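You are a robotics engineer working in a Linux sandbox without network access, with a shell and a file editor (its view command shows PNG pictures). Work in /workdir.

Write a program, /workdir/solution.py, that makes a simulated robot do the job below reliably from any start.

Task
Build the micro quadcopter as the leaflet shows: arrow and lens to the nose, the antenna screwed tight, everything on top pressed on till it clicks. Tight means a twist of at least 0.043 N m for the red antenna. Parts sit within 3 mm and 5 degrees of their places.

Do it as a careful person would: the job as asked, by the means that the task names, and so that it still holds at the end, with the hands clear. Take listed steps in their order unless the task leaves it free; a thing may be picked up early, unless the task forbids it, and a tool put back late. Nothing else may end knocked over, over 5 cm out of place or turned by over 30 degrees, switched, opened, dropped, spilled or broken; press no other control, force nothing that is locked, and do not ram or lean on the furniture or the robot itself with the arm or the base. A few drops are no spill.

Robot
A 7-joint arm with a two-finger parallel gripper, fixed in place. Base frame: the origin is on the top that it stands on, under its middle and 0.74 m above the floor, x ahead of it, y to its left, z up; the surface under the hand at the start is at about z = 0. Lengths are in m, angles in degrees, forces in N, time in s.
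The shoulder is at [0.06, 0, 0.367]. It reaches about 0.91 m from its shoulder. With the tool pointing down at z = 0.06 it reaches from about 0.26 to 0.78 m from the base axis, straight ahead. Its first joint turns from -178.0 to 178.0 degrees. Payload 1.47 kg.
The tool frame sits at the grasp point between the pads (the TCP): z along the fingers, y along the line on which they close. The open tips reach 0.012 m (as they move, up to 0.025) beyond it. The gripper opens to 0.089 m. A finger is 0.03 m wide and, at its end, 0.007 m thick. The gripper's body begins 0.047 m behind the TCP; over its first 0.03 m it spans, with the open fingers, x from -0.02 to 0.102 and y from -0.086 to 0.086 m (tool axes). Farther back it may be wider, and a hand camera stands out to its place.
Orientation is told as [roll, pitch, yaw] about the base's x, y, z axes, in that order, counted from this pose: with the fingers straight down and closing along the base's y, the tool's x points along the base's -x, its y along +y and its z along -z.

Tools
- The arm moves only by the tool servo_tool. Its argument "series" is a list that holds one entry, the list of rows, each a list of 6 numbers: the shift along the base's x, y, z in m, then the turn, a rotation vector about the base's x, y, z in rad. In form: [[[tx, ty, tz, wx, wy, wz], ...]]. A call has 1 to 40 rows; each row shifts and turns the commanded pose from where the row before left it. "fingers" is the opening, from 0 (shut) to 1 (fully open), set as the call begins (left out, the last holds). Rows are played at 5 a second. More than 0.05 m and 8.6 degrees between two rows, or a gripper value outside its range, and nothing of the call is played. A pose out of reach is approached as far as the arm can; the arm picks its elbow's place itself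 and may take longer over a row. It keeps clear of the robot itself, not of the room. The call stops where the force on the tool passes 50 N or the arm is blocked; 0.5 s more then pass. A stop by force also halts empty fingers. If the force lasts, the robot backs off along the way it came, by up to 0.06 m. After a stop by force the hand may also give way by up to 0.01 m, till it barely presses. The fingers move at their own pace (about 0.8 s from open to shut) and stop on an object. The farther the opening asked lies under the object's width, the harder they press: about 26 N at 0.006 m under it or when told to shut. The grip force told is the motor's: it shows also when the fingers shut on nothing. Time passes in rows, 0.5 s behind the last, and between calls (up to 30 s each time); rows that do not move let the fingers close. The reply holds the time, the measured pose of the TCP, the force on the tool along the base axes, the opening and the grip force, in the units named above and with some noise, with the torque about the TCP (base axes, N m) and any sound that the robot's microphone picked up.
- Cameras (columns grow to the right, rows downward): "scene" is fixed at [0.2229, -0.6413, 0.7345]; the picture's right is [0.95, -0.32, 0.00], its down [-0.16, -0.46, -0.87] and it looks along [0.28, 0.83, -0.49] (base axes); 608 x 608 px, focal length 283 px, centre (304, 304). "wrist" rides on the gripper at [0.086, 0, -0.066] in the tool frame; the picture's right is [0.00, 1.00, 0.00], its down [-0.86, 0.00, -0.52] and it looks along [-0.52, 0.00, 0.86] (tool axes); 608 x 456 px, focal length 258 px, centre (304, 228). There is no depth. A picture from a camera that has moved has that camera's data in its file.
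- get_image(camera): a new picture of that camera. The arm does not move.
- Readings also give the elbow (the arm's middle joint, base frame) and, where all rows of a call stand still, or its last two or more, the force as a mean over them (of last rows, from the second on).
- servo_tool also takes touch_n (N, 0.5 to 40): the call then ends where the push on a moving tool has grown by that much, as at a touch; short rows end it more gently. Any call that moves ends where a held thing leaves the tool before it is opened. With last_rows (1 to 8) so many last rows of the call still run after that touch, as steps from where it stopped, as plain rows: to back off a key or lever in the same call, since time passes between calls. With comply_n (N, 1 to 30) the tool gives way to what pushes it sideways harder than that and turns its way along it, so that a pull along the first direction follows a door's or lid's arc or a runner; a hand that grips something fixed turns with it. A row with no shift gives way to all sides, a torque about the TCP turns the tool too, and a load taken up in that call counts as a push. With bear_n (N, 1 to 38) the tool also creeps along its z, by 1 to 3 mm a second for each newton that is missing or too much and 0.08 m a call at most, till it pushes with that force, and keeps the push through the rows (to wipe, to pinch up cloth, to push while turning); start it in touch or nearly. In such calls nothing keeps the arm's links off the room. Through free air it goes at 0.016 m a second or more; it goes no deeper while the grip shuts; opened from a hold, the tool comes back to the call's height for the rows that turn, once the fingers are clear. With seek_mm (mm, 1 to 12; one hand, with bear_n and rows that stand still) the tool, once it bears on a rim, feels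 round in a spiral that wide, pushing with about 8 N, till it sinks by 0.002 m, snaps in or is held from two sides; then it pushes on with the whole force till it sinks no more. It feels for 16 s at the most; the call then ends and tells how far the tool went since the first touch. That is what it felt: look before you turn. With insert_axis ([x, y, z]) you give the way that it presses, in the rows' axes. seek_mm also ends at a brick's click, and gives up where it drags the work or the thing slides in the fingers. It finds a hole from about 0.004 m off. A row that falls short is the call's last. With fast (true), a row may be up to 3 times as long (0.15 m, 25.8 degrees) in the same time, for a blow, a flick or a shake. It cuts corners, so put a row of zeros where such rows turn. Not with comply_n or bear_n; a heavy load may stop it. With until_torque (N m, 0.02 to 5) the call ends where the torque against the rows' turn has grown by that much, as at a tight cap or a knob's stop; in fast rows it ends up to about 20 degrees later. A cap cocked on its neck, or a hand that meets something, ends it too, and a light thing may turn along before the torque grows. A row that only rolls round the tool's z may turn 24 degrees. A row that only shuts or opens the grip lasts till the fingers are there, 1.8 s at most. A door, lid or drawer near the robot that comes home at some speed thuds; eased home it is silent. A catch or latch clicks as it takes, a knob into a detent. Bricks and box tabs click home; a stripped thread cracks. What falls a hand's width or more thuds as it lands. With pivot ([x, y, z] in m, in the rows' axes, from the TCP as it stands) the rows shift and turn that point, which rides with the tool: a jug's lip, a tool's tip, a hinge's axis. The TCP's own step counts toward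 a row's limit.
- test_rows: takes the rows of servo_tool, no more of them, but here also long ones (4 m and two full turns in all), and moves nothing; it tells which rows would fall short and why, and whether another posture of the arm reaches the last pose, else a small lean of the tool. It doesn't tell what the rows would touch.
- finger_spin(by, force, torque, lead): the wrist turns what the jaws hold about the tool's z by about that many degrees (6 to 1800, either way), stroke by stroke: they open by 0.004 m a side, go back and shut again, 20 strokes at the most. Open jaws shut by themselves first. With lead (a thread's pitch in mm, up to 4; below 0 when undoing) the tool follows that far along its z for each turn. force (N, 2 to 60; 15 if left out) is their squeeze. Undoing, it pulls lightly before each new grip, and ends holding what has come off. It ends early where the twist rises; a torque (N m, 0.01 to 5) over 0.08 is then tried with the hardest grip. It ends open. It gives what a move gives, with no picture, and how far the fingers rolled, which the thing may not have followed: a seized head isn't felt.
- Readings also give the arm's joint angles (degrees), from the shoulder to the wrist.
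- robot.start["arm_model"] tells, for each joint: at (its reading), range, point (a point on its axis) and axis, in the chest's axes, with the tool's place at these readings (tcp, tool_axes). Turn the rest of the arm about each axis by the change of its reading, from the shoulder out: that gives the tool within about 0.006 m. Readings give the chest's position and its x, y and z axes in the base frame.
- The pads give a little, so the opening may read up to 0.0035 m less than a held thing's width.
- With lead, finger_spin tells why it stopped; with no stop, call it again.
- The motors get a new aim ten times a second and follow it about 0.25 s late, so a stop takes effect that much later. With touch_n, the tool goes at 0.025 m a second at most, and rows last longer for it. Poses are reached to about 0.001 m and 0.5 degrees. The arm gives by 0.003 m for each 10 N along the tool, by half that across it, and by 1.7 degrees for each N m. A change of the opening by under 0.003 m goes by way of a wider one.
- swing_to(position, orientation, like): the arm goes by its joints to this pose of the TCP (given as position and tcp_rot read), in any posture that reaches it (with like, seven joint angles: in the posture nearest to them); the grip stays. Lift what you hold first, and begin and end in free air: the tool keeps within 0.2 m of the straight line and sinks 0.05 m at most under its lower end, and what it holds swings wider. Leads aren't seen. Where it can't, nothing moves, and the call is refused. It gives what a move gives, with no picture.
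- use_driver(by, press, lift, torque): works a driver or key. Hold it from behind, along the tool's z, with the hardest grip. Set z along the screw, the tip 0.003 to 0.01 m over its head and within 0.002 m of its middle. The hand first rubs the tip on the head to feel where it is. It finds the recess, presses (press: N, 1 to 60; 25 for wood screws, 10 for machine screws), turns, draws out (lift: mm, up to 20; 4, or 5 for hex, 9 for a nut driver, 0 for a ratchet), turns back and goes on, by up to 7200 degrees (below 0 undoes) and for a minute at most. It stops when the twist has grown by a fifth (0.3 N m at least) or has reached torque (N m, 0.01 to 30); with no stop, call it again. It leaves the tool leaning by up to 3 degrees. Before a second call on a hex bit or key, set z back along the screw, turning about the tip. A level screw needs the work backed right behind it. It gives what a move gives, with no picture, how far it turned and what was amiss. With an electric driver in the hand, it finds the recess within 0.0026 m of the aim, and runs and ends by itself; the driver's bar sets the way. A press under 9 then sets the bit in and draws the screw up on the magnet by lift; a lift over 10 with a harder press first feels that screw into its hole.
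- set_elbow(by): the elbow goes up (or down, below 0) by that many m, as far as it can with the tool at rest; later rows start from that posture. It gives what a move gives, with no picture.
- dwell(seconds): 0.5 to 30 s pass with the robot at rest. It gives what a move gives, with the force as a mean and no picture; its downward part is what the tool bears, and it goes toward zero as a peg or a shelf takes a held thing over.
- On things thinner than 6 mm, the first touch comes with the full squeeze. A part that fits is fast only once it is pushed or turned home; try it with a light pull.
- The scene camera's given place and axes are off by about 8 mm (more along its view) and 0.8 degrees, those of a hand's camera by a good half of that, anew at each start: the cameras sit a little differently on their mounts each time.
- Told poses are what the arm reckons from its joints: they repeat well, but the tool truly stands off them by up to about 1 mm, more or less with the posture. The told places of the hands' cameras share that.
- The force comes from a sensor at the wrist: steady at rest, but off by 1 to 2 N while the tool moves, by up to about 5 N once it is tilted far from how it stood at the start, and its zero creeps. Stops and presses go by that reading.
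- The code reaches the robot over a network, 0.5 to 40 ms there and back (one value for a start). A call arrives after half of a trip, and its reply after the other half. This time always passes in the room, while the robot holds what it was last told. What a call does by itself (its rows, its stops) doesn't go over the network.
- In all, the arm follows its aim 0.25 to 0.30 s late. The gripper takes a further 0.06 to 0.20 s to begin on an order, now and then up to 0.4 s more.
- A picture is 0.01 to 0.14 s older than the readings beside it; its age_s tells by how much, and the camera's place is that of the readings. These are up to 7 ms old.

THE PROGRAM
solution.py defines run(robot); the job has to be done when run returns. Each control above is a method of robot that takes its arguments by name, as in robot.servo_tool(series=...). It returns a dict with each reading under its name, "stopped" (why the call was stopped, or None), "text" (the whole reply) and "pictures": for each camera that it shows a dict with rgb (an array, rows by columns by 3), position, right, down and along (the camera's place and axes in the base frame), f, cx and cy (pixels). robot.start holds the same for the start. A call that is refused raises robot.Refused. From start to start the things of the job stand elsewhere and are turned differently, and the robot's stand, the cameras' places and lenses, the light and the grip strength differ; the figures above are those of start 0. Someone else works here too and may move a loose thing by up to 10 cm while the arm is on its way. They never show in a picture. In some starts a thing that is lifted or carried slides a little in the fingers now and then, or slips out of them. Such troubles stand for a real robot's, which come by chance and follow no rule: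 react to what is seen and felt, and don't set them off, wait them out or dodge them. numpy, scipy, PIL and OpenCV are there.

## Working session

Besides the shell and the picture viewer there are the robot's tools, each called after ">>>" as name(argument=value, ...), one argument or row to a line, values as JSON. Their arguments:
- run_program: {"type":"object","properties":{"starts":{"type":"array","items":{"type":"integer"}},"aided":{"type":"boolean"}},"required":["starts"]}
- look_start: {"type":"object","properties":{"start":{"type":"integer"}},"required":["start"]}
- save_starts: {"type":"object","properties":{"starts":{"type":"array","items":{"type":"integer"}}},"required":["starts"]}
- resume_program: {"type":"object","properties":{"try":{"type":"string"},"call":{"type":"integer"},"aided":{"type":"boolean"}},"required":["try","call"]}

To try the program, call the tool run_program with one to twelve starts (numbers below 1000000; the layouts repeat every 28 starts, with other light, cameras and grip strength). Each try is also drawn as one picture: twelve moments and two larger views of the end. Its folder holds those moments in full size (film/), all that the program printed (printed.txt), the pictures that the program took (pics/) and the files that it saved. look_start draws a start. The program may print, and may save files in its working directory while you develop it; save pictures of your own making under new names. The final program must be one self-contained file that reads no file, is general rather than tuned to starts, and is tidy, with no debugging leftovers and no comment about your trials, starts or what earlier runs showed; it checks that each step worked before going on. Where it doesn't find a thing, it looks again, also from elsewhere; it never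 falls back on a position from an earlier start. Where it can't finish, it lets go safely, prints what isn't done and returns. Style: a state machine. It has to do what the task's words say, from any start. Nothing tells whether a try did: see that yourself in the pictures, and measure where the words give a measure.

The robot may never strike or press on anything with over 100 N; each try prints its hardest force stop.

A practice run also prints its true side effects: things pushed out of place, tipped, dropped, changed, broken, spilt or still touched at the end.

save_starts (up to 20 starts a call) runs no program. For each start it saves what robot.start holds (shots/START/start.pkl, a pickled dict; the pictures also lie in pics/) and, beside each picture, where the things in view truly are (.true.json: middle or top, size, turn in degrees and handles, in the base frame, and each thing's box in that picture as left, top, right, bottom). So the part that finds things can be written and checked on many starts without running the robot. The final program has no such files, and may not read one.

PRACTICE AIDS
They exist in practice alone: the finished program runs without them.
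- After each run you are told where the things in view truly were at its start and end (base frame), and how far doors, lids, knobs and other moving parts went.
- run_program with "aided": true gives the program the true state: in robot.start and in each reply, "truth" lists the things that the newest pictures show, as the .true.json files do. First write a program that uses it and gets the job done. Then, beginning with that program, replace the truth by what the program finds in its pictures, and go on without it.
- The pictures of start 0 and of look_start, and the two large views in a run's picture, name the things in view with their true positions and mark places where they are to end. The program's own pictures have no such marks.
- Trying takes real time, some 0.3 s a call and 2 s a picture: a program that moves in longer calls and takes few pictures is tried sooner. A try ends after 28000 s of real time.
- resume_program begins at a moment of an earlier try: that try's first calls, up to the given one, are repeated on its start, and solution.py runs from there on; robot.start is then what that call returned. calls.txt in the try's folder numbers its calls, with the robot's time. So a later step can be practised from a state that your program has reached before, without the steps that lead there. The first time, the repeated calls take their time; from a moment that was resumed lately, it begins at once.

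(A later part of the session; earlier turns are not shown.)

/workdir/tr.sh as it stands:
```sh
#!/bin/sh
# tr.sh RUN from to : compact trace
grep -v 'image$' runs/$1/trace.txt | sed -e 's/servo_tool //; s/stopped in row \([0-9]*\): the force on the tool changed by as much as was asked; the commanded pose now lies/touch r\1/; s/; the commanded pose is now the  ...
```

View /workdir/tmp/m.png

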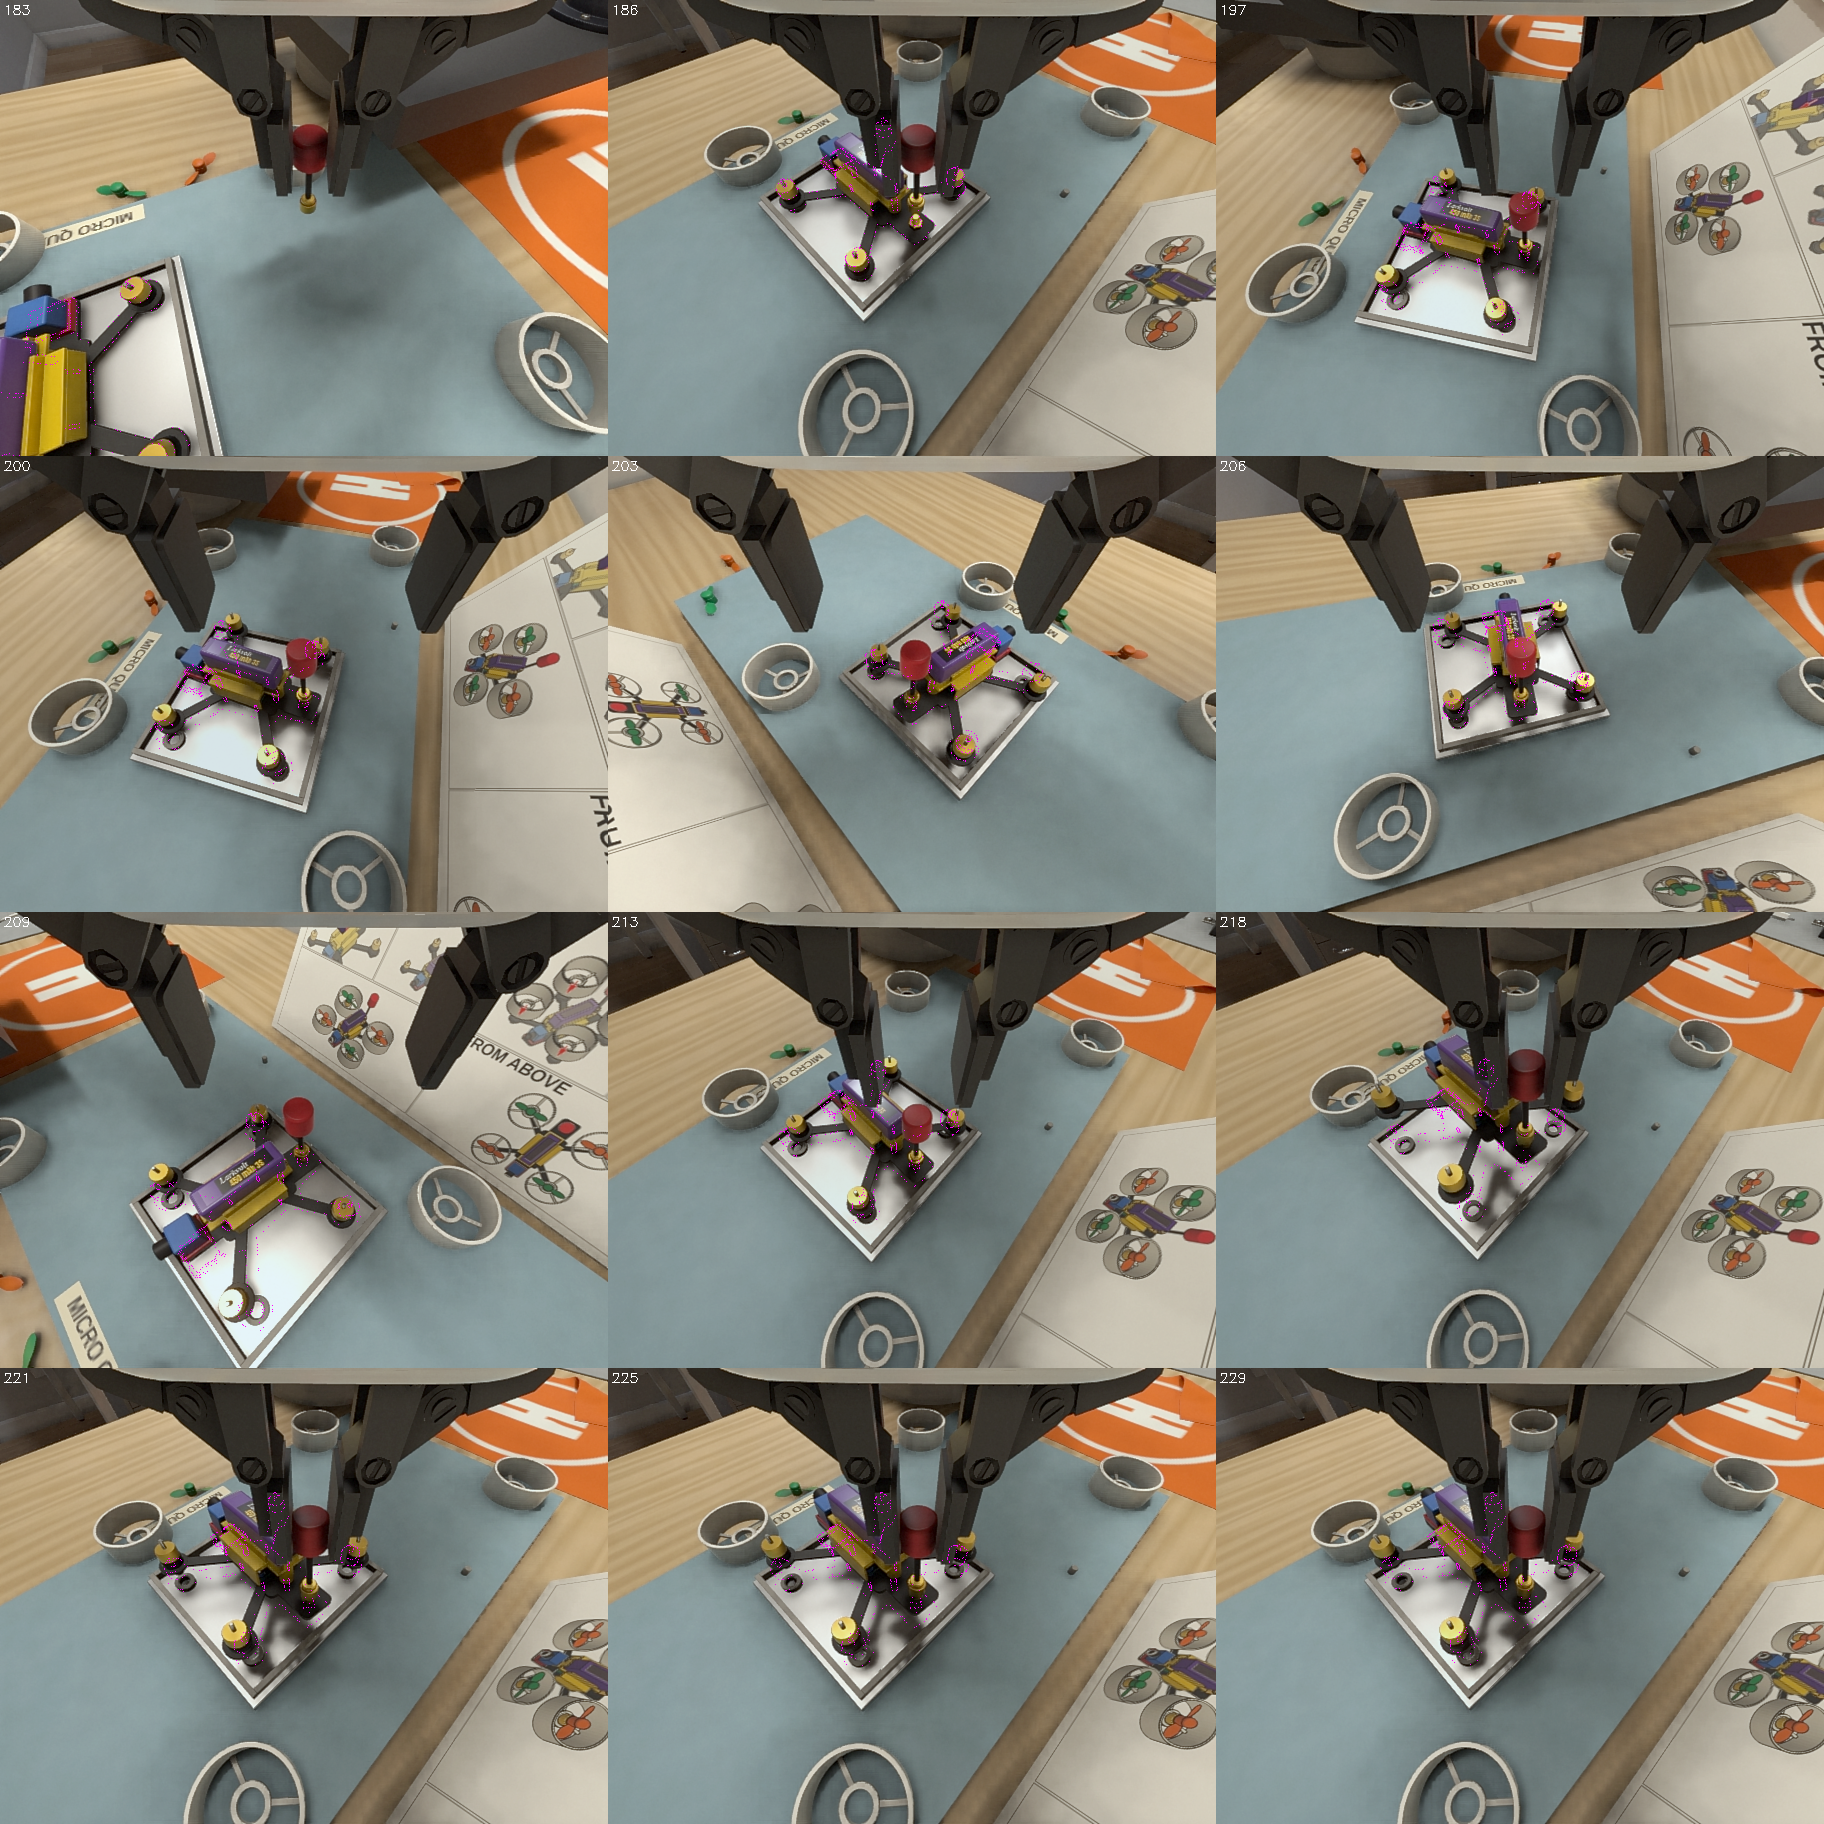

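```bash
cd /workdir && n=$(grep -n "== screw" runs/022_start69/trace.txt | head -1 | sed 's/.*#\([0-9]*\).*/\1/'); echo $n; ./tr.sh 022_start69 $((n-14)) $((n+22)) 250; for d in runs/02[012]_start*; do echo $d; grep finger_spin $d/trace.txt | sed -e "s/.*'by': \([0-9]*\).*p=\(\[[^]]*\]\) rot=\(\[[^]]*\]\).*j=\(\[[^]]*\]\)\(.\{0,22\}\).*/   \1 \2 \3 \4 \5/" | head -5; done
```

```text
191
  #178 t=237.4 9 {touch_n: 4} p=[0.637,0.2113,0.0873] rot=[-0.1,0.1,-154.8] F=[0.7,0.2,0.2] w=0.0336 g=0.1 j=[15,46,6,91,-6,43,-1]
  #179 t=238.1 1 {touch_n: 4} p=[0.6361,0.2117,0.0855] rot=[-0.1,0.0,-154.7] F=[0.1,0.1,-0.1] w=0.0336 g=0.1 j=[15,47,6,91,-6,43,-1]
  #180 t=239.2 1 {fingers: 0.0} p=[0.6364,0.2117,0.0866] rot=[-0.2,0.0,-154.8] F=[0.4,0.2,0.4] w=0.0175 g=27.8 j=[15,46,6,91,-6,43,-1]
  #181 t=240.8 5 p=[0.6355,0.2115,0.126] rot=[-0.2,0.0,-154.7] F=[0.2,-0.1,-0.4] w=0.0175 g=27.9 j=[15,42,7,91,-6,47,-2]
  hold moved 0.38 turned 0.2 score 0.62 part (634.0,210.9,57.3) tilt 0.1 yaw -49.6
== seat #182 t=240.8 tries=1 built=4 antenna (635.2,211.3,18.0) tilt 0.0 yaw -49.9 score 0.69
  #184 t=242.8 7 p=[0.4758,0.279,0.1304] rot=[-0.1,0.0,-150.2] F=[0.3,0.3,-0.3] w=0.0175 g=28.2 j=[23,24,11,122,-7,35,9]
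  hold moved 0.96 turned 0.9 score 0.65 part (474.0,277.9,60.9) tilt 0.5 yaw -45.9
  frame (474.7,231.2,26.0) tilt 0.0 yaw 0.2
  #186 t=244.2 3 {touch_n: 3} p=[0.4777,0.2797,0.1205] rot=[-0.1,-0.1,-149.2] F=[0.5,-0.1,-0.1] w=0.0175 g=28.2 j=[23,26,10,121,-8,34,9]
  #187 t=246.1 11 {touch_n: 3} p=[0.4772,0.2798,0.1172] rot=[-0.1,-0.2,-149.2] F=[0.1,-0.4,-0.2] w=0.0175 g=27.7 j=[23,26,10,121,-8,34,9] STOP touch r7 on the rows line,as far along as the tool got
  #188 t=247.2 3 p=[0.4773,0.2796,0.1305] rot=[-0.6,-0.6,-149.2] F=[0.1,0.0,-0.4] w=0.0175 g=27.5 j=[23,25,11,121,-7,36,8]
  hold moved 0.73 turned 1.8 score 0.66 part (474.1,278.3,60.6) tilt 0.4 yaw -46.6
  frame (474.8,231.3,26.0) tilt 0.0 yaw 0.3
  #190 t=248.5 3 {touch_n: 3} p=[0.4775,0.2795,0.1208] rot=[-0.6,-0.5,-147.4] F=[0.4,-0.1,-0.3] w=0.0175 g=27.9 j=[22,26,11,120,-8,35,6]
  #191 t=250.3 10 {touch_n: 3} p=[0.4775,0.2799,0.1164] rot=[-0.6,-0.5,-147.4] F=[0.0,0.1,-0.2] w=0.0175 g=27.8 j=[23,26,11,120,-8,34,6] STOP touch r7 on the rows line,as far along as the tool got
== screw #191 t=250.3 tries=1 built=4 antenna (635.2,211.3,18.0) tilt 0.0 yaw -49.9 score 0.69
  #192 t=258.6 finger_spin  {by: 180,torque: 0.058,lead: 0.7,force: 15} p=[0.4762,0.2814,0.1175] rot=[0.5,0.3,32.8] F=[0.2,0.1,0.0] w=0.0262 g=0.1 j=[57,28,-23,120,19,36,168]
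  #193 t=259.5 2 {touch_n: 3} p=[0.4749,0.2788,0.116] rot=[0.0,0.3,32.8] F=[0.1,-0.1,-0.1] w=0.0262 g=0.1 j=[57,28,-23,121,19,35,168]
  #194 t=261.8 finger_spin  {by: 720,torque: 0.058,lead: 0.7,force: 15} p=[0.4751,0.2787,0.1161] rot=[0.0,0.1,32.8] F=[0.1,0.0,-0.2] w=0.0 g=20.4 j=[57,28,-23,121,19,35,168] STOP the jaws are shut,and hold nothing
  #195 t=262.6 1 {touch_n: 3} p=[0.4739,0.278,0.1162] rot=[0.0,0.1,32.8] F=[0.1,0.1,-0.2] w=0.0 g=20.1 j=[57,28,-23,121,19,34,168]
  #196 t=264.6 finger_spin  {by: 720,torque: 0.058,lead: 0.7,force: 15} p=[0.474,0.278,0.1164] rot=[0.0,0.1,32.8] F=[0.3,0.0,0.2] w=0.0 g=20.2 j=[57,28,-23,121,19,34,168] STOP the jaws are shut,and hold nothing
  #197 t=265.3 1 {touch_n: 3} p=[0.4752,0.2786,0.1165] rot=[0.0,0.1,32.8] F=[0.3,0.3,0.0] w=0.0 g=19.9 j=[57,28,-23,121,19,35,168]
  #198 t=267.4 finger_spin  {by: 360,torque: 0.058,lead: 0.7,force: 15} p=[0.4751,0.2785,0.1164] rot=[0.0,0.1,32.8] F=[0.3,-0.1,0.0] w=0.0 g=20.1 j=[57,28,-23,121,19,35,168] STOP the jaws are shut,and hold nothing
  #199 t=268.3 1 {touch_n: 3} p=[0.475,0.2785,0.1168] rot=[-0.1,-0.4,32.7] F=[0.3,-0.1,0.1] w=0.0 g=20.8 j=[57,28,-23,122,19,34,168]
  #200 t=270.3 finger_spin  {by: 360,torque: 0.058,lead: 0.7,force: 15} p=[0.4745,0.2782,0.1163] rot=[-0.1,-0.4,32.7] F=[0.2,0.1,0.0] w=0.0 g=20.5 j=[57,28,-23,122,19,34,168] STOP the jaws are shut,and hold nothing
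  #201 t=271.1 1 {touch_n: 3} p=[0.4747,0.2782,0.1164] rot=[0.0,0.1,32.7] F=[0.0,0.1,-0.1] w=0.0 g=20.4 j=[57,28,-23,121,19,35,168]
  #202 t=273.1 finger_spin  {by: 360,torque: 0.058,lead: 0.7,force: 15} p=[0.4746,0.2783,0.1163] rot=[0.0,0.1,32.7] F=[-0.1,0.2,0.1] w=0.0 g=20.5 j=[57,28,-23,121,19,35,168] STOP the jaws are shut,and hold nothing
  #203 t=273.8 1 {touch_n: 3} p=[0.4746,0.2782,0.1163] rot=[0.0,0.1,32.7] F=[-0.1,0.1,0.0] w=0.0 g=19.4 j=[57,28,-23,121,19,35,168]
  #204 t=275.9 finger_spin  {by: 360,torque: 0.058,lead: 0.7,force: 15} p=[0.4746,0.2783,0.1163] rot=[0.0,0.1,32.7] F=[0.1,0.1,0.1] w=0.0 g=19.7 j=[57,28,-23,121,19,35,168] STOP the jaws are shut,and hold nothing
  #205 t=276.6 1 {touch_n: 3} p=[0.4746,0.2782,0.1163] rot=[0.0,0.1,32.7] F=[0.2,0.2,0.0] w=0.0 g=19.9 j=[57,28,-23,121,19,35,168]
  #206 t=278.6 finger_spin  {by: 360,torque: 0.058,lead: 0.7,force: 15} p=[0.4746,0.2782,0.1163] rot=[0.0,0.1,32.7] F=[0.3,0.0,0.1] w=0.0 g=19.9 j=[57,28,-23,121,19,35,168] STOP the jaws are shut,and hold nothing
  #207 t=279.4 1 {touch_n: 3} p=[0.4744,0.2782,0.1172] rot=[0.0,0.1,32.8] F=[0.3,0.3,-0.3] w=0.0 g=19.9 j=[57,28,-24,121,19,35,168]
  #208 t=280.9 5 p=[0.4749,0.2781,0.1575] rot=[0.0,0.1,32.8] F=[0.5,-0.1,0.1] w=0.0 g=20.4 j=[59,22,-26,121,15,40,170]
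== check #208 t=280.9 tries=1 built=4 antenna (474.5,278.5,46.5) tilt 0.3 yaw -44.8 score 0.69
  on_seat False clicked=False score 0.24 off (-0.3,0.4,1.9) tilt 0.7 yaw -0.0
  #210 t=281.8 set_elbow  {by: 0.3} p=[0.4747,0.2782,0.1572] rot=[0.0,0.1,32.8] F=[0.3,-0.1,0.1] w=0.0 g=20.4 j=[59,22,-26,121,15,40,170]
  !! straighten [59.3,22.4,-26.1,121.1,15.1,39.7,170.4] vs [  34.   20.    0.  121.    0.   39. -179.]
  #211 t=293.0 8 {touch_n: 5} p=[0.4745,0.2778,0.2996] rot=[0.0,0.1,32.8] F=[0.4,0.1,0.1] w=0.0 g=20.0 j=[73,9,-42,113,7,60,176]
  #212 t=297.2 swing_to p=[0.4744,0.2312,0.3402] rot=[0.1,0.0,-150.7] F=[0.5,-0.3,0.1] w=0.0 g=20.5 j=[51,0,-22,114,0,65,0]
runs/020_start17
runs/020_start2
runs/020_start3
   180 [0.5329, 0.1396, 0.1131] [-0.2, 0.6, 13.7] [46, 29, -30, 122, 24, 36, 166] 
   720 [0.5306, 0.1391, 0.1126] [0.4, 0.5, 13.6] [46, 29, -30, 122, 25, 35, 165] 
   720 [0.5316, 0.1395, 0.113] [-0.4, 0.6, 72.0] [37, 26, -20, 123, 15, 33, 114]  STOP the twist at the
   360 [0.5316, 0.1395, 0.1129] [-0.2, 0.1, 67.7] [37, 26, -20, 123, 16, 33, 117]  STOP the twist at the
runs/020_start7
   180 [0.4762, 0.2781, 0.1161] [0.8, 0.3, 29.8] [58, 28, -25, 121, 22, 36, 168] 
   720 [0.4743, 0.2762, 0.1156] [-0.2, -0.5, 29.6] [61, 28, -28, 122, 22, 34, 168] 
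   720 [0.4749, 0.276, 0.1164] [-0.5, -0.6, 93.6] [49, 26, -16, 123, 13, 32, 111]  STOP the twist at the
   360 [0.4749, 0.2762, 0.1158] [-0.1, 0.0, 89.4] [50, 26, -17, 122, 13, 33, 115]  STOP the twist at the
runs/021_start11
   180 [0.525, 0.2772, 0.1155] [0.1, 0.3, 30.8] [57, 36, -28, 110, 25, 41, 163] 
   720 [0.5248, 0.2763, 0.1146] [-0.2, -0.9, 31.0] [56, 34, -27, 112, 24, 38, 164] 
   720 [0.5248, 0.2765, 0.1151] [0.4, -0.7, 93.2] [43, 32, -14, 111, 13, 38, 108]  STOP the twist at the
   360 [0.5249, 0.276, 0.116] [0.0, 0.2, 87.9] [45, 32, -15, 111, 13, 38, 114]  STOP the twist at the
runs/021_start12
   180 [0.4248, 0.3268, 0.1127] [-1.1, 0.4, 44.6] [70, 28, -28, 123, 21, 34, 163] 
   720 [0.4254, 0.3259, 0.1124] [0.2, -0.4, 43.8] [69, 28, -27, 124, 23, 33, 161] 
   720 [0.425, 0.326, 0.1126] [0.1, 0.4, 108.5] [60, 26, -18, 124, 14, 32, 104]  STOP the twist at the
   360 [0.4252, 0.326, 0.1125] [0.1, -0.1, 105.3] [60, 26, -18, 124, 14, 32, 106]  STOP the twist at the
runs/021_start14
   180 [0.4744, 0.3267, 0.1137] [-1.9, 0.2, 47.1] [70, 35, -32, 114, 26, 38, 154] 
   720 [0.4756, 0.3264, 0.1135] [-0.2, -0.7, 46.6] [62, 32, -25, 115, 22, 36, 156] 
   720 [0.4754, 0.3262, 0.1119] [0.5, -0.1, 107.5] [49, 31, -11, 114, 10, 36, 104]  STOP the twist at the
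   360 [0.475, 0.3259, 0.1128] [-0.2, -0.1, 104.4] [50, 30, -12, 115, 10, 35, 106]  STOP the twist at the
runs/021_start17
   180 [0.4242, 0.3264, 0.1133] [-1.2, 0.4, 43.8] [71, 28, -29, 123, 22, 34, 163] 
   720 [0.4253, 0.3252, 0.1125] [-0.5, -0.6, 43.0] [72, 28, -29, 124, 24, 33, 162] 
   720 [0.4252, 0.3256, 0.1133] [0.4, -0.4, 107.1] [60, 26, -18, 124, 15, 33, 104]  STOP the twist at the
   360 [0.4246, 0.3262, 0.1135] [-0.2, 0.0, 105.1] [61, 26, -19, 124, 15, 32, 106]  STOP the twist at the
runs/021_start2
   180 [0.3257, 0.3268, 0.1166] [-1.2, 0.7, 44.6] [83, 18, -30, 138, 16, 28, 175] 
   720 [0.3252, 0.3251, 0.1151] [0.5, 0.4, 44.6] [79, 17, -26, 139, 17, 27, 173] 
   720 [0.3257, 0.3258, 0.1141] [0.1, 0.1, 109.2] [72, 16, -20, 139, 12, 26, 113]  STOP the twist at the
   360 [0.3251, 0.3258, 0.1161] [0.1, 0.1, 107.1] [72, 16, -20, 139, 12, 27, 115]  STOP the twist at the
runs/021_start25
   180 [0.3276, -0.3748, 0.1124] [0.3, 0.4, -56.7] [-12, 28, -42, 129, 34, 35, 158] 
   720 [0.3275, -0.3753, 0.1129] [-0.2, -0.5, -56.8] [-3, 33, -50, 128, 43, 37, 152] 
   720 [0.3271, -0.3744, 0.1113] [-0.1, -0.4, 8.5] [-12, 28, -41, 129, 34, 33, 92]  STOP the twist at the
   360 [0.327, -0.3743, 0.1122] [-0.3, 0.2, 4.7] [-11, 28, -42, 129, 34, 34, 97]  STOP the twist at the
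runs/021_start4
runs/021_start9
   180 [0.4242, 0.3278, 0.1123] [-0.2, 0.2, 45.9] [72, 28, -29, 123, 24, 34, 159] 
   720 [0.425, 0.326, 0.1117] [0.3, 0.6, 45.5] [68, 28, -26, 123, 21, 34, 161] 
   720 [0.4242, 0.327, 0.1119] [0.2, 0.4, 107.9] [58, 26, -16, 124, 12, 32, 106]  STOP the twist at the
   360 [0.4249, 0.3259, 0.1129] [-0.2, -0.1, 103.1] [58, 25, -16, 124, 13, 32, 109]  STOP the twist at the
runs/022_start56
   180 [0.3702, 0.3241, 0.1207] [1.2, 0.1, 36.5] [72, 20, -24, 133, 19, 30, 176] 
   720 [0.3724, 0.325, 0.1184] [0.2, 0.0, 36.2] [78, 22, -31, 132, 22, 31, 174] 
   720 [0.3742, 0.3247, 0.1187] [0.5, -0.8, -168.2] [55, 19, -9, 132, 6, 30, 30]  STOP the twist at the
   360 [0.3754, 0.3249, 0.1175] [0.0, -0.3, -169.3] [55, 19, -9, 132, 6, 29, 30]  STOP the twist at the
   180 [0.3759, 0.3272, 0.1152] [0.5, 0.2, -145.0] [53, 20, -6, 132, 3, 28, 9]  STOP the twist at the
runs/022_start57
   180 [0.4246, 0.3266, 0.1126] [-1.0, 0.6, 43.4] [63, 26, -21, 123, 15, 33, 168] 
   720 [0.4236, 0.3262, 0.1129] [-0.1, -0.1, 42.9] [71, 28, -29, 124, 24, 34, 162] 
   720 [0.4241, 0.326, 0.1121] [0.0, 0.1, 104.0] [61, 26, -19, 124, 15, 32, 107]  STOP the twist at the
   360 [0.4239, 0.3269, 0.1123] [-0.1, 0.1, 102.9] [61, 26, -19, 124, 15, 32, 108]  STOP the twist at the
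runs/022_start60
   180 [0.4234, 0.3256, 0.1131] [0.0, 0.4, 43.0] [64, 26, -22, 124, 18, 33, 166] 
   720 [0.4253, 0.3262, 0.1118] [0.6, 0.3, 42.9] [70, 28, -28, 123, 24, 34, 162] 
   720 [0.4246, 0.3266, 0.113] [0.3, 0.3, 107.6] [60, 26, -18, 124, 14, 33, 104]  STOP the twist at the
   360 [0.4246, 0.3275, 0.1128] [0.0, -0.2, 104.4] [60, 26, -18, 124, 15, 32, 107]  STOP the twist at the
runs/022_start61
   180 [0.425, 0.3263, 0.1142] [0.9, 0.0, 44.4] [68, 27, -26, 123, 23, 34, 161] 
   720 [0.4244, 0.3249, 0.1132] [0.5, -0.3, 43.9] [69, 27, -27, 124, 23, 33, 161] 
   720 [0.4243, 0.3247, 0.114] [0.3, 0.4, 105.7] [60, 26, -18, 124, 14, 33, 106]  STOP the twist at the
   360 [0.4245, 0.3256, 0.1141] [0.2, -0.1, 98.2] [61, 26, -19, 124, 16, 33, 112]  STOP the twist at the
runs/022_start62
   180 [0.4738, 0.3266, 0.1147] [-0.6, 0.3, 46.0] [62, 32, -25, 114, 20, 38, 159] 
   720 [0.4748, 0.3257, 0.1131] [0.5, -0.2, 45.5] [59, 32, -22, 115, 20, 37, 158] 
   720 [0.4749, 0.3265, 0.1141] [0.6, 0.3, 110.7] [48, 30, -10, 114, 8, 37, 102]  STOP the twist at the
   360 [0.4747, 0.3265, 0.1152] [0.0, 0.2, 108.2] [48, 30, -10, 115, 9, 36, 104]  STOP the twist at the
runs/022_start64
   180 [0.4934, -0.0314, 0.1128] [-0.2, 0.0, 1.1] [29, 20, -31, 136, 22, 28, 159] 
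   720 [0.4962, -0.0346, 0.1104] [0.6, 0.3, 0.7] [30, 22, -33, 134, 25, 30, 156] 
   720 [0.4962, -0.0335, 0.1128] [0.3, 0.5, 58.8] [21, 20, -24, 135, 16, 29, 105]  STOP the twist at the
   360 [0.4969, -0.0338, 0.113] [-0.2, 0.1, 52.0] [22, 20, -25, 135, 17, 28, 111]  STOP the twist at the
runs/022_start66
   180 [0.4765, 0.3267, 0.1146] [1.1, 0.5, 45.0] [61, 33, -24, 113, 22, 39, 157] 
   720 [0.4743, 0.3269, 0.1158] [-0.2, -0.2, 44.7] [62, 32, -24, 115, 21, 37, 159] 
   720 [0.4753, 0.3264, 0.1151] [-0.1, -0.6, 105.0] [50, 30, -13, 115, 12, 36, 105]  STOP the twist at the
   360 [0.4753, 0.326, 0.1159] [0.4, -0.2, 103.4] [51, 30, -13, 114, 12, 37, 106]  STOP the twist at the
runs/022_start69
   180 [0.4762, 0.2814, 0.1175] [0.5, 0.3, 32.8] [57, 28, -23, 120, 19, 36, 168] 
   720 [0.4751, 0.2787, 0.1161] [0.0, 0.1, 32.8] [57, 28, -23, 121, 19, 35, 168]  STOP the jaws are shu
   720 [0.474, 0.278, 0.1164] [0.0, 0.1, 32.8] [57, 28, -23, 121, 19, 34, 168]  STOP the jaws are shu
   360 [0.4751, 0.2785, 0.1164] [0.0, 0.1, 32.8] [57, 28, -23, 121, 19, 35, 168]  STOP the jaws are shu
   360 [0.4745, 0.2782, 0.1163] [-0.1, -0.4, 32.7] [57, 28, -23, 122, 19, 34, 168]  STOP the jaws are shu
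runs/022_start71
   180 [0.475, 0.2762, 0.1133] [0.4, 0.6, 28.3] [62, 30, -28, 121, 24, 36, 168] 
   720 [0.4744, 0.2765, 0.1123] [-0.3, -0.3, 27.5] [64, 30, -30, 122, 25, 35, 169] 
   720 [0.4751, 0.2764, 0.1126] [0.2, -0.3, 91.3] [50, 27, -17, 122, 15, 33, 112]  STOP the twist at the
   360 [0.4746, 0.2772, 0.1125] [-0.1, 0.0, 88.6] [52, 27, -18, 122, 14, 33, 115]  STOP the twist at the
runs/022_start72
   180 [0.4259, 0.3267, 0.1124] [0.1, 0.2, 46.9] [74, 29, -32, 123, 27, 35, 156] 
   720 [0.4256, 0.3268, 0.1116] [-0.4, -0.5, 46.5] [69, 28, -27, 124, 22, 33, 160] 
   720 [0.425, 0.327, 0.1126] [0.0, -0.3, 108.4] [56, 25, -14, 124, 12, 32, 105]  STOP the twist at the
   360 [0.425, 0.3262, 0.1119] [0.2, 0.1, 105.5] [57, 26, -15, 124, 12, 32, 108]  STOP the twist at the
runs/022_start73
   180 [0.4253, 0.3275, 0.1144] [-0.7, 0.3, 43.0] [76, 30, -34, 123, 27, 36, 160] 
   720 [0.4256, 0.3267, 0.113] [0.5, 0.1, 42.4] [70, 28, -29, 123, 24, 34, 162] 
   720 [0.4256, 0.3266, 0.1127] [0.4, 0.5, 108.5] [61, 26, -19, 123, 15, 33, 103]  STOP the twist at the
   360 [0.4255, 0.3264, 0.1135] [0.2, -0.1, 105.6] [61, 26, -19, 124, 16, 33, 105]  STOP the twist at the
runs/022_start74
   180 [0.3765, 0.3274, 0.1149] [0.1, 0.2, 45.9] [82, 24, -35, 131, 27, 32, 161] 
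   720 [0.3755, 0.3257, 0.1154] [0.6, -0.2, 45.2] [76, 22, -29, 132, 23, 30, 164] 
   720 [0.3752, 0.3263, 0.1143] [0.9, -0.2, 110.9] [68, 21, -21, 131, 16, 31, 103]  STOP the twist at the
   360 [0.3751, 0.3261, 0.1144] [0.0, 0.0, 103.0] [70, 21, -23, 132, 16, 30, 111]  STOP the twist at the
```

```bash
cd /workdir && cat dev/resume.py dev/trace.py mk.sh build.sh
```

```text
# python dev/resume.py RUNGLOB:N[:until] ... [+extra.py]  -> solution.py that resumes whichever snapshot matches the start pose
import sys,base64,os; os.system('/workdir/build.sh'); sys.path.insert(0,'/workdir/dev')
from lg import *
R=[]; extra=''
for a in sys.argv[1:]:
    if a[0]=='+': extra=open(a[1:]).read(); continue
    name,n,*until=a.split(':'); L=Log(name); e=L.state(int(n))
    R.append((e[1],e[2],e[3],L.start,*map(int,until))); print('resume',L.dir,'call',e[2],e[1])
s=open('/workdir/dev/prog.py').read()+open('/workdir/dev/trace.py').read()
s+=f'''
import base64
_ALL = pickle.loads(base64.b64decode({base64.b64encode(pickle.dumps(R))!r}))
_run = run
def run(robot):
    global RESUME
    if 'position' not in robot.start: robot.start = robot.dwell(seconds=.5)
    RESUME = min(_ALL, key=lambda r: norm(origin(r[2]['tool']) - robot.start['position']))
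    _run(robot)
'''+extra
open('/workdir/solution.py','w').write(s)


# ---- development trace
import pickle, time, traceback
RESUME = None
MOST_TRIES = 12
class _Proxy:
    def __init__(s, robot, out, n=0):
        s._r, s._out, s.n, s.start, s.Refused, s.clock = robot, out, n, robot.start, robot.Refused, 0
    def __getattr__(s, name):
        f = getattr(s._r, name)
        def call(**kw):
            s.n += 1
            try:
                r = f(**kw)
            except s._r.Refused as e:
                s._out(f'  #{s.n} {name} REFUSED {e}'); raise
            s.clock = r.get('clock', s.clock)
            if name == 'test_rows':
                if r.get('would fall short'): s._out(f"  #{s.n} test_rows {str(r.get('would fall short'))[:200]}")
            elif name == 'get_image':
                s._out(f'  #{s.n} image' + (f" HEARD {r['heard']}" if r.get('heard') else ''))
            else:
                rows = len(kw['series'][0]) if 'series' in kw else ''
                opts = {k: (round(v, 3) if isinstance(v, float) else v) for k, v in kw.items() if k not in ('series', 'position', 'orientation', 'like')}
                s._out(f"  #{s.n} t={s.clock} {name} {rows} {opts} p={r['position']} rot={r['tcp_rot']} F={r['force']} w={r['grip_width']} g={r['finger_force']} j={[round(a) for a in r['joint angles']]}"
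                       + (f" STOP {r['stopped']}" if r.get('stopped') else '') + (f" HEARD {r['heard']}" if r.get('heard') else ''))
            return r
        return call
def _fmt(p):
    return f"({p[0,3]*1e3:.1f},{p[1,3]*1e3:.1f},{p[2,3]*1e3:.1f}) tilt {angle_between(p[:3,2],Z):.1f} yaw {np.degrees(np.arctan2(p[1,0],p[0,0])):.1f}"
def _snap(b):
    r = b.room; it = lambda i: (i.kind.name, i.pose.copy(), i.score, i.near, i.trouble)
    return dict(mount=b.arm.mount, told=b.arm.told_mount, gains=b.arm.gains, tool=b.arm.tool, opening=b.arm.opening, hold=b.hold, failed=list(b.failed), tries=b.tries, surveys=b.surveys,
                plan=b.plan and dict(b.plan.__dict__), snaps=(b.snaps, b.arm.snaps, list(b.arm.pops), b.tight, b.lost_catches), joints=b.arm.reading['joint angles'], steps=[leaflet_steps().index(s) for s in b.steps],
                room=r and dict(frame=r.frame, jig=r.jig, leaflet=r.leaflet, built=[it(i) for i in r.built], loose=[it(i) for i in r.loose], dismissed=[it(i) for i in r.dismissed]),
                item=r.loose.index(b.item) if r and b.item in r.loose else None)
def _restore(b, s):
    ALL = leaflet_steps(); kinds = {st.kind.name: st.kind for st in ALL}; it = lambda t: Item(kinds[t[0]], *t[1:])
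    b.arm.mount, b.arm.told_mount, b.arm.gains = s['mount'], s['told'], s['gains']
    b.hold, b.failed, b.tries, b.surveys = s['hold'], s['failed'], s['tries'], s['surveys']
    if 'snaps' in s:
        b.snaps, b.arm.snaps, b.arm.pops, b.tight, b.lost_catches = s['snaps']; b.steps = [ALL[i] for i in s['steps']]
    b.plan = s['plan'] and Grip(**{'held': s['plan']['tool'], **s['plan']})
    if s['room']:
        q = s['room']; b.room = r = Room(q['frame']); r.jig, r.leaflet = q['jig'], q['leaflet']
        if isinstance(q['built'], int):
            r.built = [Item(st.kind, r.frame @ st.seat) for st in ALL[:q['built']]]; b.steps = ALL[q['built']:]
            b.snaps = b.arm.snaps = sum(i.kind.joint is Joint.CATCH for i in r.built)
        else:
            r.built = [it(t) for t in q['built']]
        r.loose, r.dismissed = [it(t) for t in q['loose']], [it(t) for t in q['dismissed']]
        b.item = None if s['item'] is None else r.loose[s['item']]
def run(robot):
    tf, lf = open('trace.txt', 'w'), open('log.pkl', 'wb')
    def out(s): tf.write(s + '\n'); tf.flush()
    def log(*a): pickle.dump(a, lf); lf.flush()
    px = _Proxy(robot, out, RESUME[1] if RESUME else 0)
    if RESUME:
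        px.start = {**RESUME[3], **{k: v for k, v in robot.start.items() if k not in ('pictures', 'arm_model')}}
        px.start['pictures'] = RESUME[3]['pictures']
    start0 = RESUME[3] if RESUME else {k: ({c: {a: b for a, b in p.items() if a != 'rgb'} for c, p in v.items()} if k == 'pictures' else v) for k, v in robot.start.items()}
    log('start', start0)
    if RESUME:
        now, px.start = px.start, start0
    b = Builder(px)
    if RESUME:
        b.arm.reading = now; b.arm.aim = b.arm.tool; _restore(b, RESUME[2])
    def wrap(cls, name, before=None, after=None):
        f = getattr(cls, name)
        def g(*a, **k):
            t = time.process_time()
            if before: before(*a, **k)
            try:
                r = f(*a, **k)
            except Setback as e:
                out(f'  !! {name}: {e}'); raise
            if after: after(r, time.process_time() - t, *a, **k)
            return r
        setattr(cls, name, g)
    for st in State:
        n = st.name.lower()
        def before(s, n=n):
            out(f"== {n} #{px.n} t={px.clock} tries={s.tries} built={len(s.room.built) if s.room else 0} " + (f'{s.item.kind.name} {_fmt(s.item.pose)} score {s.item.score:.2f}' if s.item else ''))
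            log('state', n, px.n, _snap(s))
        wrap(Builder, n, before)
    wrap(Builder, 'straighten', before=lambda s: out(f"  !! straighten {s.arm.reading['joint angles']} vs {s.arm.kinematics.solve(s.arm.tool[None])[0][0].round()}"))
    wrap(Builder, 'press', after=lambda r, t, s, seat, most: out(f'  pressed clicked={s.clicked} height {s.height_over(seat)*1e3:.1f}'))
    wrap(Arm, 'look', after=lambda v, t, s: log('view', px.n, v.tool, v.opening, v.mount, s.gains, v.focal, v.centre))
    wrap(Builder, 'discover', after=lambda r, t, s, v: out(f'  discover {t:.1f}s frame {_fmt(s.room.frame)}\n' + '\n'.join(f'     {i.kind.name} {_fmt(i.pose)} {i.score:.2f}' for i in s.room.loose)))
    wrap(Builder, 'measure_hold', after=lambda r, t, s, v: (out(f'  hold moved {r[0]*1e3:.2f} turned {r[1]:.1f} score {agreement(s.item.kind.shape,[Sight(v,in_hand=True,frame=v.tool)],s.hold[None],True)[0]:.2f} part {_fmt(s.arm.tool@s.hold)}'), log('hold', px.n, s.item.kind.name, s.hold)))
    wrap(Builder, 'measure_frame', after=lambda r, t, s, v: out(f'  frame {_fmt(s.room.frame)}'))
    wrap(Planner, 'grip_for', after=lambda r, t, s, *a: out(f'  grip_for {t:.1f}s ' + (f'direct={r.direct} w={r.width*1e3:.1f} open={r.opening*1e3:.1f} lean={lean(s.handled.pose@r.tool):.0f} slant={lean(r.tool):.0f} heading={heading(s.handled.pose@r.tool):.0f} at={(origin(r.tool)*1e3).round(1)}' if r else 'None')))
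    wrap(Room, 'confirm', after=lambda r, t, s, item, *a: out(f'  confirm {r} {_fmt(item.pose)}'))
    def seat_fit(r, t, s, item, views, clicked):
        sights = [Sight(view, hiding=s.bodies(but=item)) for view in views]
        fitted, score = polish(item.kind.shape, sights, item.pose, (.0005, .0005, .003, .02, .02, .05), (4, 3, 2, 1.5))
        out(f'  on_seat {r} clicked={clicked} score {score:.2f} off {_fmt(inverse(item.pose)@fitted)}')
    wrap(Room, 'on_seat', after=seat_fit)
    try:
        if RESUME:
            first = State[RESUME[0].upper()]
            state = first
            while state is not State.FINISH and b.tries <= MOST_TRIES:
                try:
                    state = getattr(b, state.name.lower())()
                except (Setback, b.robot.Refused) as trouble:
                    print(f'{state.name}: {trouble}')
                    state = b.recover(trouble)
                if len(RESUME) > 4 and len(b.room.built) >= RESUME[4]: break
            b.finish()
        else:
            b.run()
    except Exception:
        out(traceback.format_exc()); raise
    finally:
        print(f'clock {px.clock} calls {px.n} cpu {time.process_time():.0f} rss {__import__("resource").getrusage(0).ru_maxrss//1024}')
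#!/bin/sh
# traced development build
cd /workdir; ./build.sh; cat dev/prog.py dev/trace.py > solution.py; python -c "import solution"
#!/bin/sh
cd /workdir; cat src/[a-z]_*.py > dev/prog.py
```

```bash
cd /workdir && ./tr.sh 022_start60 552 580 230; cat runs/022_start60/printed.txt; echo; ./tr.sh 022_start66 428 452 230; cat runs/022_start66/printed.txt
```

```text
  #552 t=869.1 1 {fingers: 0.207} p=[0.391,0.3891,0.1092] rot=[-0.1,0.0,-29.8] F=[-0.2,0.3,1.0] w=0.0182 g=0.0 j=[26,30,23,118,-21,35,-86]
  #554 t=871.3 8 p=[0.3921,0.3825,0.0909] rot=[0.6,0.4,14.2] F=[-0.1,0.3,0.3] w=0.0182 g=0.1 j=[18,35,31,119,-30,34,-125]
  confirm True (392.4,383.9,18.1) tilt 0.0 yaw -135.7
  #557 t=873.5 8 {touch_n: 4} p=[0.3916,0.3838,0.0512] rot=[0.0,0.1,14.2] F=[0.0,0.1,0.9] w=0.0182 g=0.1 j=[22,40,27,117,-34,31,-121]
  #558 t=874.7 1 {fingers: 0.0} p=[0.3917,0.3838,0.0514] rot=[0.0,0.1,14.2] F=[-0.4,0.1,1.4] w=0.0116 g=27.8 j=[21,40,27,117,-34,31,-121]
  #559 t=876.0 4 p=[0.3926,0.3824,0.0908] rot=[0.0,0.1,14.2] F=[-0.2,0.3,0.5] w=0.0116 g=27.7 j=[18,35,31,118,-31,35,-124]
  hold moved 0.46 turned 1.4 score 0.55 part (392.9,382.8,57.5) tilt 1.1 yaw -136.5
== seat #560 t=876.0 tries=2 built=12 orange propeller (392.4,383.9,18.1) tilt 0.0 yaw -135.7 score 0.84
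  #562 t=883.9 34 p=[0.4745,0.3214,0.1127] rot=[-0.9,0.0,151.1] F=[-0.8,0.4,0.5] w=0.0 g=22.1 j=[42,29,-5,117,5,34,63] STOP stopped in row 34: the held thing left the tool HEARD thud
  !! seat: the orange propeller slipped out of the fingers
== find_fallen #562 t=883.9 tries=3 built=12 orange propeller (474.2,321.8,79.4) tilt 0.3 yaw 0.4 score 0.84
  #563 t=885.7 4 {touch_n: 5} p=[0.4745,0.3218,0.1433] rot=[-1.0,0.1,151.1] F=[-0.2,0.4,0.4] w=0.0 g=22.1 j=[43,25,-5,117,4,37,64]
  #565 t=887.9 8 {fingers: 1.0} p=[0.5178,0.3176,0.1874] rot=[-0.2,0.1,179.8] F=[-0.6,0.2,0.7] w=0.0888 g=0.0 j=[36,26,-1,106,1,48,34]
  #568 t=892.1 18 {fingers: 1.0} p=[0.4547,0.3622,0.1881] rot=[0.4,0.0,-60.3] F=[-0.1,0.3,0.7] w=0.0888 g=0.1 j=[22,24,22,112,-12,46,-69]
  discover 1.7s frame (425.2,279.9,26.0) tilt 0.0 yaw 0.1
     orange propeller (461.0,333.3,29.5) tilt 36.4 yaw -98.1 0.48
== choose #569 t=892.1 tries=3 built=12 
== inspect #569 t=892.1 tries=3 built=12 orange propeller (461.0,333.3,29.5) tilt 36.4 yaw -98.1 score 0.48
  #571 t=898.6 20 {fingers: 1.0} p=[0.4603,0.3292,0.1198] rot=[0.1,0.0,179.9] F=[-0.3,0.2,0.6] w=0.0888 g=0.0 j=[39,28,1,117,-1,35,40]
  #574 t=904.9 28 {fingers: 1.0} p=[0.4755,0.3583,0.1145] rot=[-13.4,15.2,-1.9] F=[-0.5,0.2,0.7] w=0.0888 g=0.1 j=[17,52,34,82,-26,75,-124]
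== grip #575 t=904.9 tries=3 built=12 orange propeller (461.7,332.4,30.2) tilt 49.0 yaw 81.6 score 0.52
  grip_for 11.7s None
  !! grip: there is no grip on the orange propeller
== choose #575 t=904.9 tries=4 built=12 
== inspect #575 t=904.9 tries=4 built=12 orange propeller (461.7,332.4,30.2) tilt 49.0 yaw 81.6 score 0.52
  #577 t=923.4 28 {fingers: 1.0} p=[0.4597,0.3306,0.12] rot=[-0.1,-0.1,-179.9] F=[-0.3,0.1,0.8] w=0.0888 g=0.1 j=[38,28,2,117,-1,35,40]
  #580 t=929.7 28 {fingers: 1.0} p=[0.4755,0.3578,0.1138] rot=[-13.1,15.2,-1.7] F=[-0.1,0.0,0.6] w=0.0888 g=0.1 j=[16,52,35,82,-26,75,-124]
GRIP: the cover slipped out of the fingers
GRIP: the battery has been moved
SEAT: the green propeller is not in the fingers as it should be
GRIP: the fingers missed the orange propeller
GRIP: the fingers missed the orange propeller
SEAT: the orange propeller slipped out of the fingers
GRIP: there is no grip on the orange propeller
GRIP: there is no grip on the orange propeller
GRIP: there is no grip on the orange propeller
GRIP: there is no grip on the orange propeller
GRIP: there is no grip on the orange propeller
GRIP: there is no grip on the orange propeller
GRIP: there is no grip on the orange propeller
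GRIP: there is no grip on the orange propeller
INSPECT: the orange propeller is not where it was seen
Not done: orange propeller.
clock 1150.1 calls 681 cpu 165 rss 302

  #428 t=707.9 1 {fingers: 0.207} p=[0.5578,0.2623,0.1033] rot=[0.1,-0.1,-45.1] F=[0.1,0.2,0.0] w=0.0184 g=0.1 j=[11,38,18,106,-18,39,-96]
  #430 t=711.5 15 p=[0.5689,0.2646,0.0926] rot=[-0.2,10.0,-133.6] F=[0.6,0.7,-0.1] w=0.0184 g=0.1 j=[23,36,4,113,4,22,-24]
  confirm True (564.9,260.3,18.1) tilt 0.0 yaw -103.7
  #433 t=713.9 9 {touch_n: 4} p=[0.5693,0.2646,0.0529] rot=[-0.2,10.0,-133.5] F=[0.3,0.4,-0.1] w=0.0184 g=0.0 j=[23,41,4,111,3,18,-24]
  #434 t=715.1 1 {fingers: 0.0} p=[0.5694,0.2645,0.0529] rot=[-0.2,10.0,-133.8] F=[0.1,0.8,0.2] w=0.0115 g=27.9 j=[23,41,4,111,3,18,-24]
  #435 t=716.4 4 p=[0.5687,0.2644,0.0922] rot=[-0.2,10.0,-133.8] F=[0.2,0.7,-0.3] w=0.0115 g=28.0 j=[23,36,4,113,3,22,-23]
  hold moved 0.66 turned 0.3 score 0.48 part (563.9,259.9,57.5) tilt 0.3 yaw -103.6
== seat #436 t=716.4 tries=0 built=9 orange propeller (564.9,260.3,18.1) tilt 0.0 yaw -103.7 score 0.74
  #438 t=720.9 17 p=[0.4295,0.2327,0.1047] rot=[0.6,10.1,149.5] F=[0.6,-0.1,-0.5] w=0.0 g=22.3 j=[62,20,-26,139,-3,20,71] STOP stopped in row 17: the held thing left the tool HEARD thud
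  !! seat: the orange propeller slipped out of the fingers
== find_fallen #438 t=720.9 tries=1 built=9 orange propeller (423.8,235.9,70.0) tilt 0.5 yaw 179.6 score 0.74
  #439 t=722.6 3 {touch_n: 5} p=[0.4298,0.232,0.1351] rot=[0.5,10.1,149.5] F=[0.9,-0.1,-0.4] w=0.0 g=22.1 j=[64,14,-28,139,-7,25,73]
  #441 t=725.0 9 {fingers: 1.0} p=[0.4707,0.2398,0.182] rot=[0.0,-0.1,179.9] F=[0.3,0.4,-0.3] w=0.0883 g=0.1 j=[52,14,-22,126,8,41,24]
  #444 t=729.2 18 {fingers: 1.0} p=[0.3972,0.2756,0.1825] rot=[0.3,-0.1,-59.8] F=[-0.1,0.0,-0.2] w=0.0883 g=0.0 j=[44,7,-4,135,1,38,-81]
  discover 0.9s frame (474.2,279.2,26.0) tilt 0.0 yaw -0.1
     orange propeller (589.0,115.4,6.1) tilt 90.3 yaw 98.2 0.74
     green propeller (707.6,87.1,0.1) tilt 0.0 yaw 128.5 0.83
     green propeller (800.1,251.6,0.1) tilt 0.0 yaw 173.1 0.76
     orange propeller (408.4,225.6,49.3) tilt 72.7 yaw 98.2 0.48
== choose #445 t=729.2 tries=1 built=9 
== inspect #445 t=729.2 tries=1 built=9 orange propeller (408.4,225.6,49.3) tilt 72.7 yaw 98.2 score 0.48
  #447 t=733.1 11 {fingers: 1.0} p=[0.4142,0.2353,0.131] rot=[-0.1,0.0,-119.9] F=[0.0,0.2,0.3] w=0.0883 g=0.1 j=[48,13,-14,138,7,29,-32]
  #450 t=737.3 18 {fingers: 1.0} p=[0.4204,0.2248,0.1309] rot=[0.0,-0.2,120.1] F=[0.4,0.3,0.1] w=0.0883 g=0.1 j=[66,16,-33,138,17,30,79]
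== grip #451 t=737.3 tries=1 built=9 orange propeller (408.7,225.7,48.9) tilt 69.5 yaw 97.2 score 0.66
  grip_for 35.0s None
  !! grip: there is no grip on the orange propeller
== choose #451 t=737.3 tries=2 built=9 orange propeller (589.0,115.4,6.1) tilt 90.3 yaw 98.2 score 0.74
== inspect #451 t=737.3 tries=2 built=9 orange propeller (408.7,225.7,48.9) tilt 69.5 yaw 97.2 score 0.66
GRIP: the battery slipped out of the fingers
SEAT: the orange propeller slipped out of the fingers
GRIP: there is no grip on the orange propeller
GRIP: there is no grip on the orange propeller
GRIP: there is no grip on the orange propeller
GRIP: there is no grip on the orange propeller
GRIP: there is no grip on the orange propeller
GRIP: there is no grip on the orange propeller
GRIP: there is no grip on the orange propeller
GRIP: there is no grip on the orange propeller
GRIP: there is no grip on the orange propeller
GRIP: there is no grip on the orange propeller
GRIP: there is no grip on the orange propeller
GRIP: there is no grip on the orange propeller
Not done: orange propeller, green propeller, green propeller, orange propeller.
clock 1178.2 calls 525 cpu 477 rss 296
```

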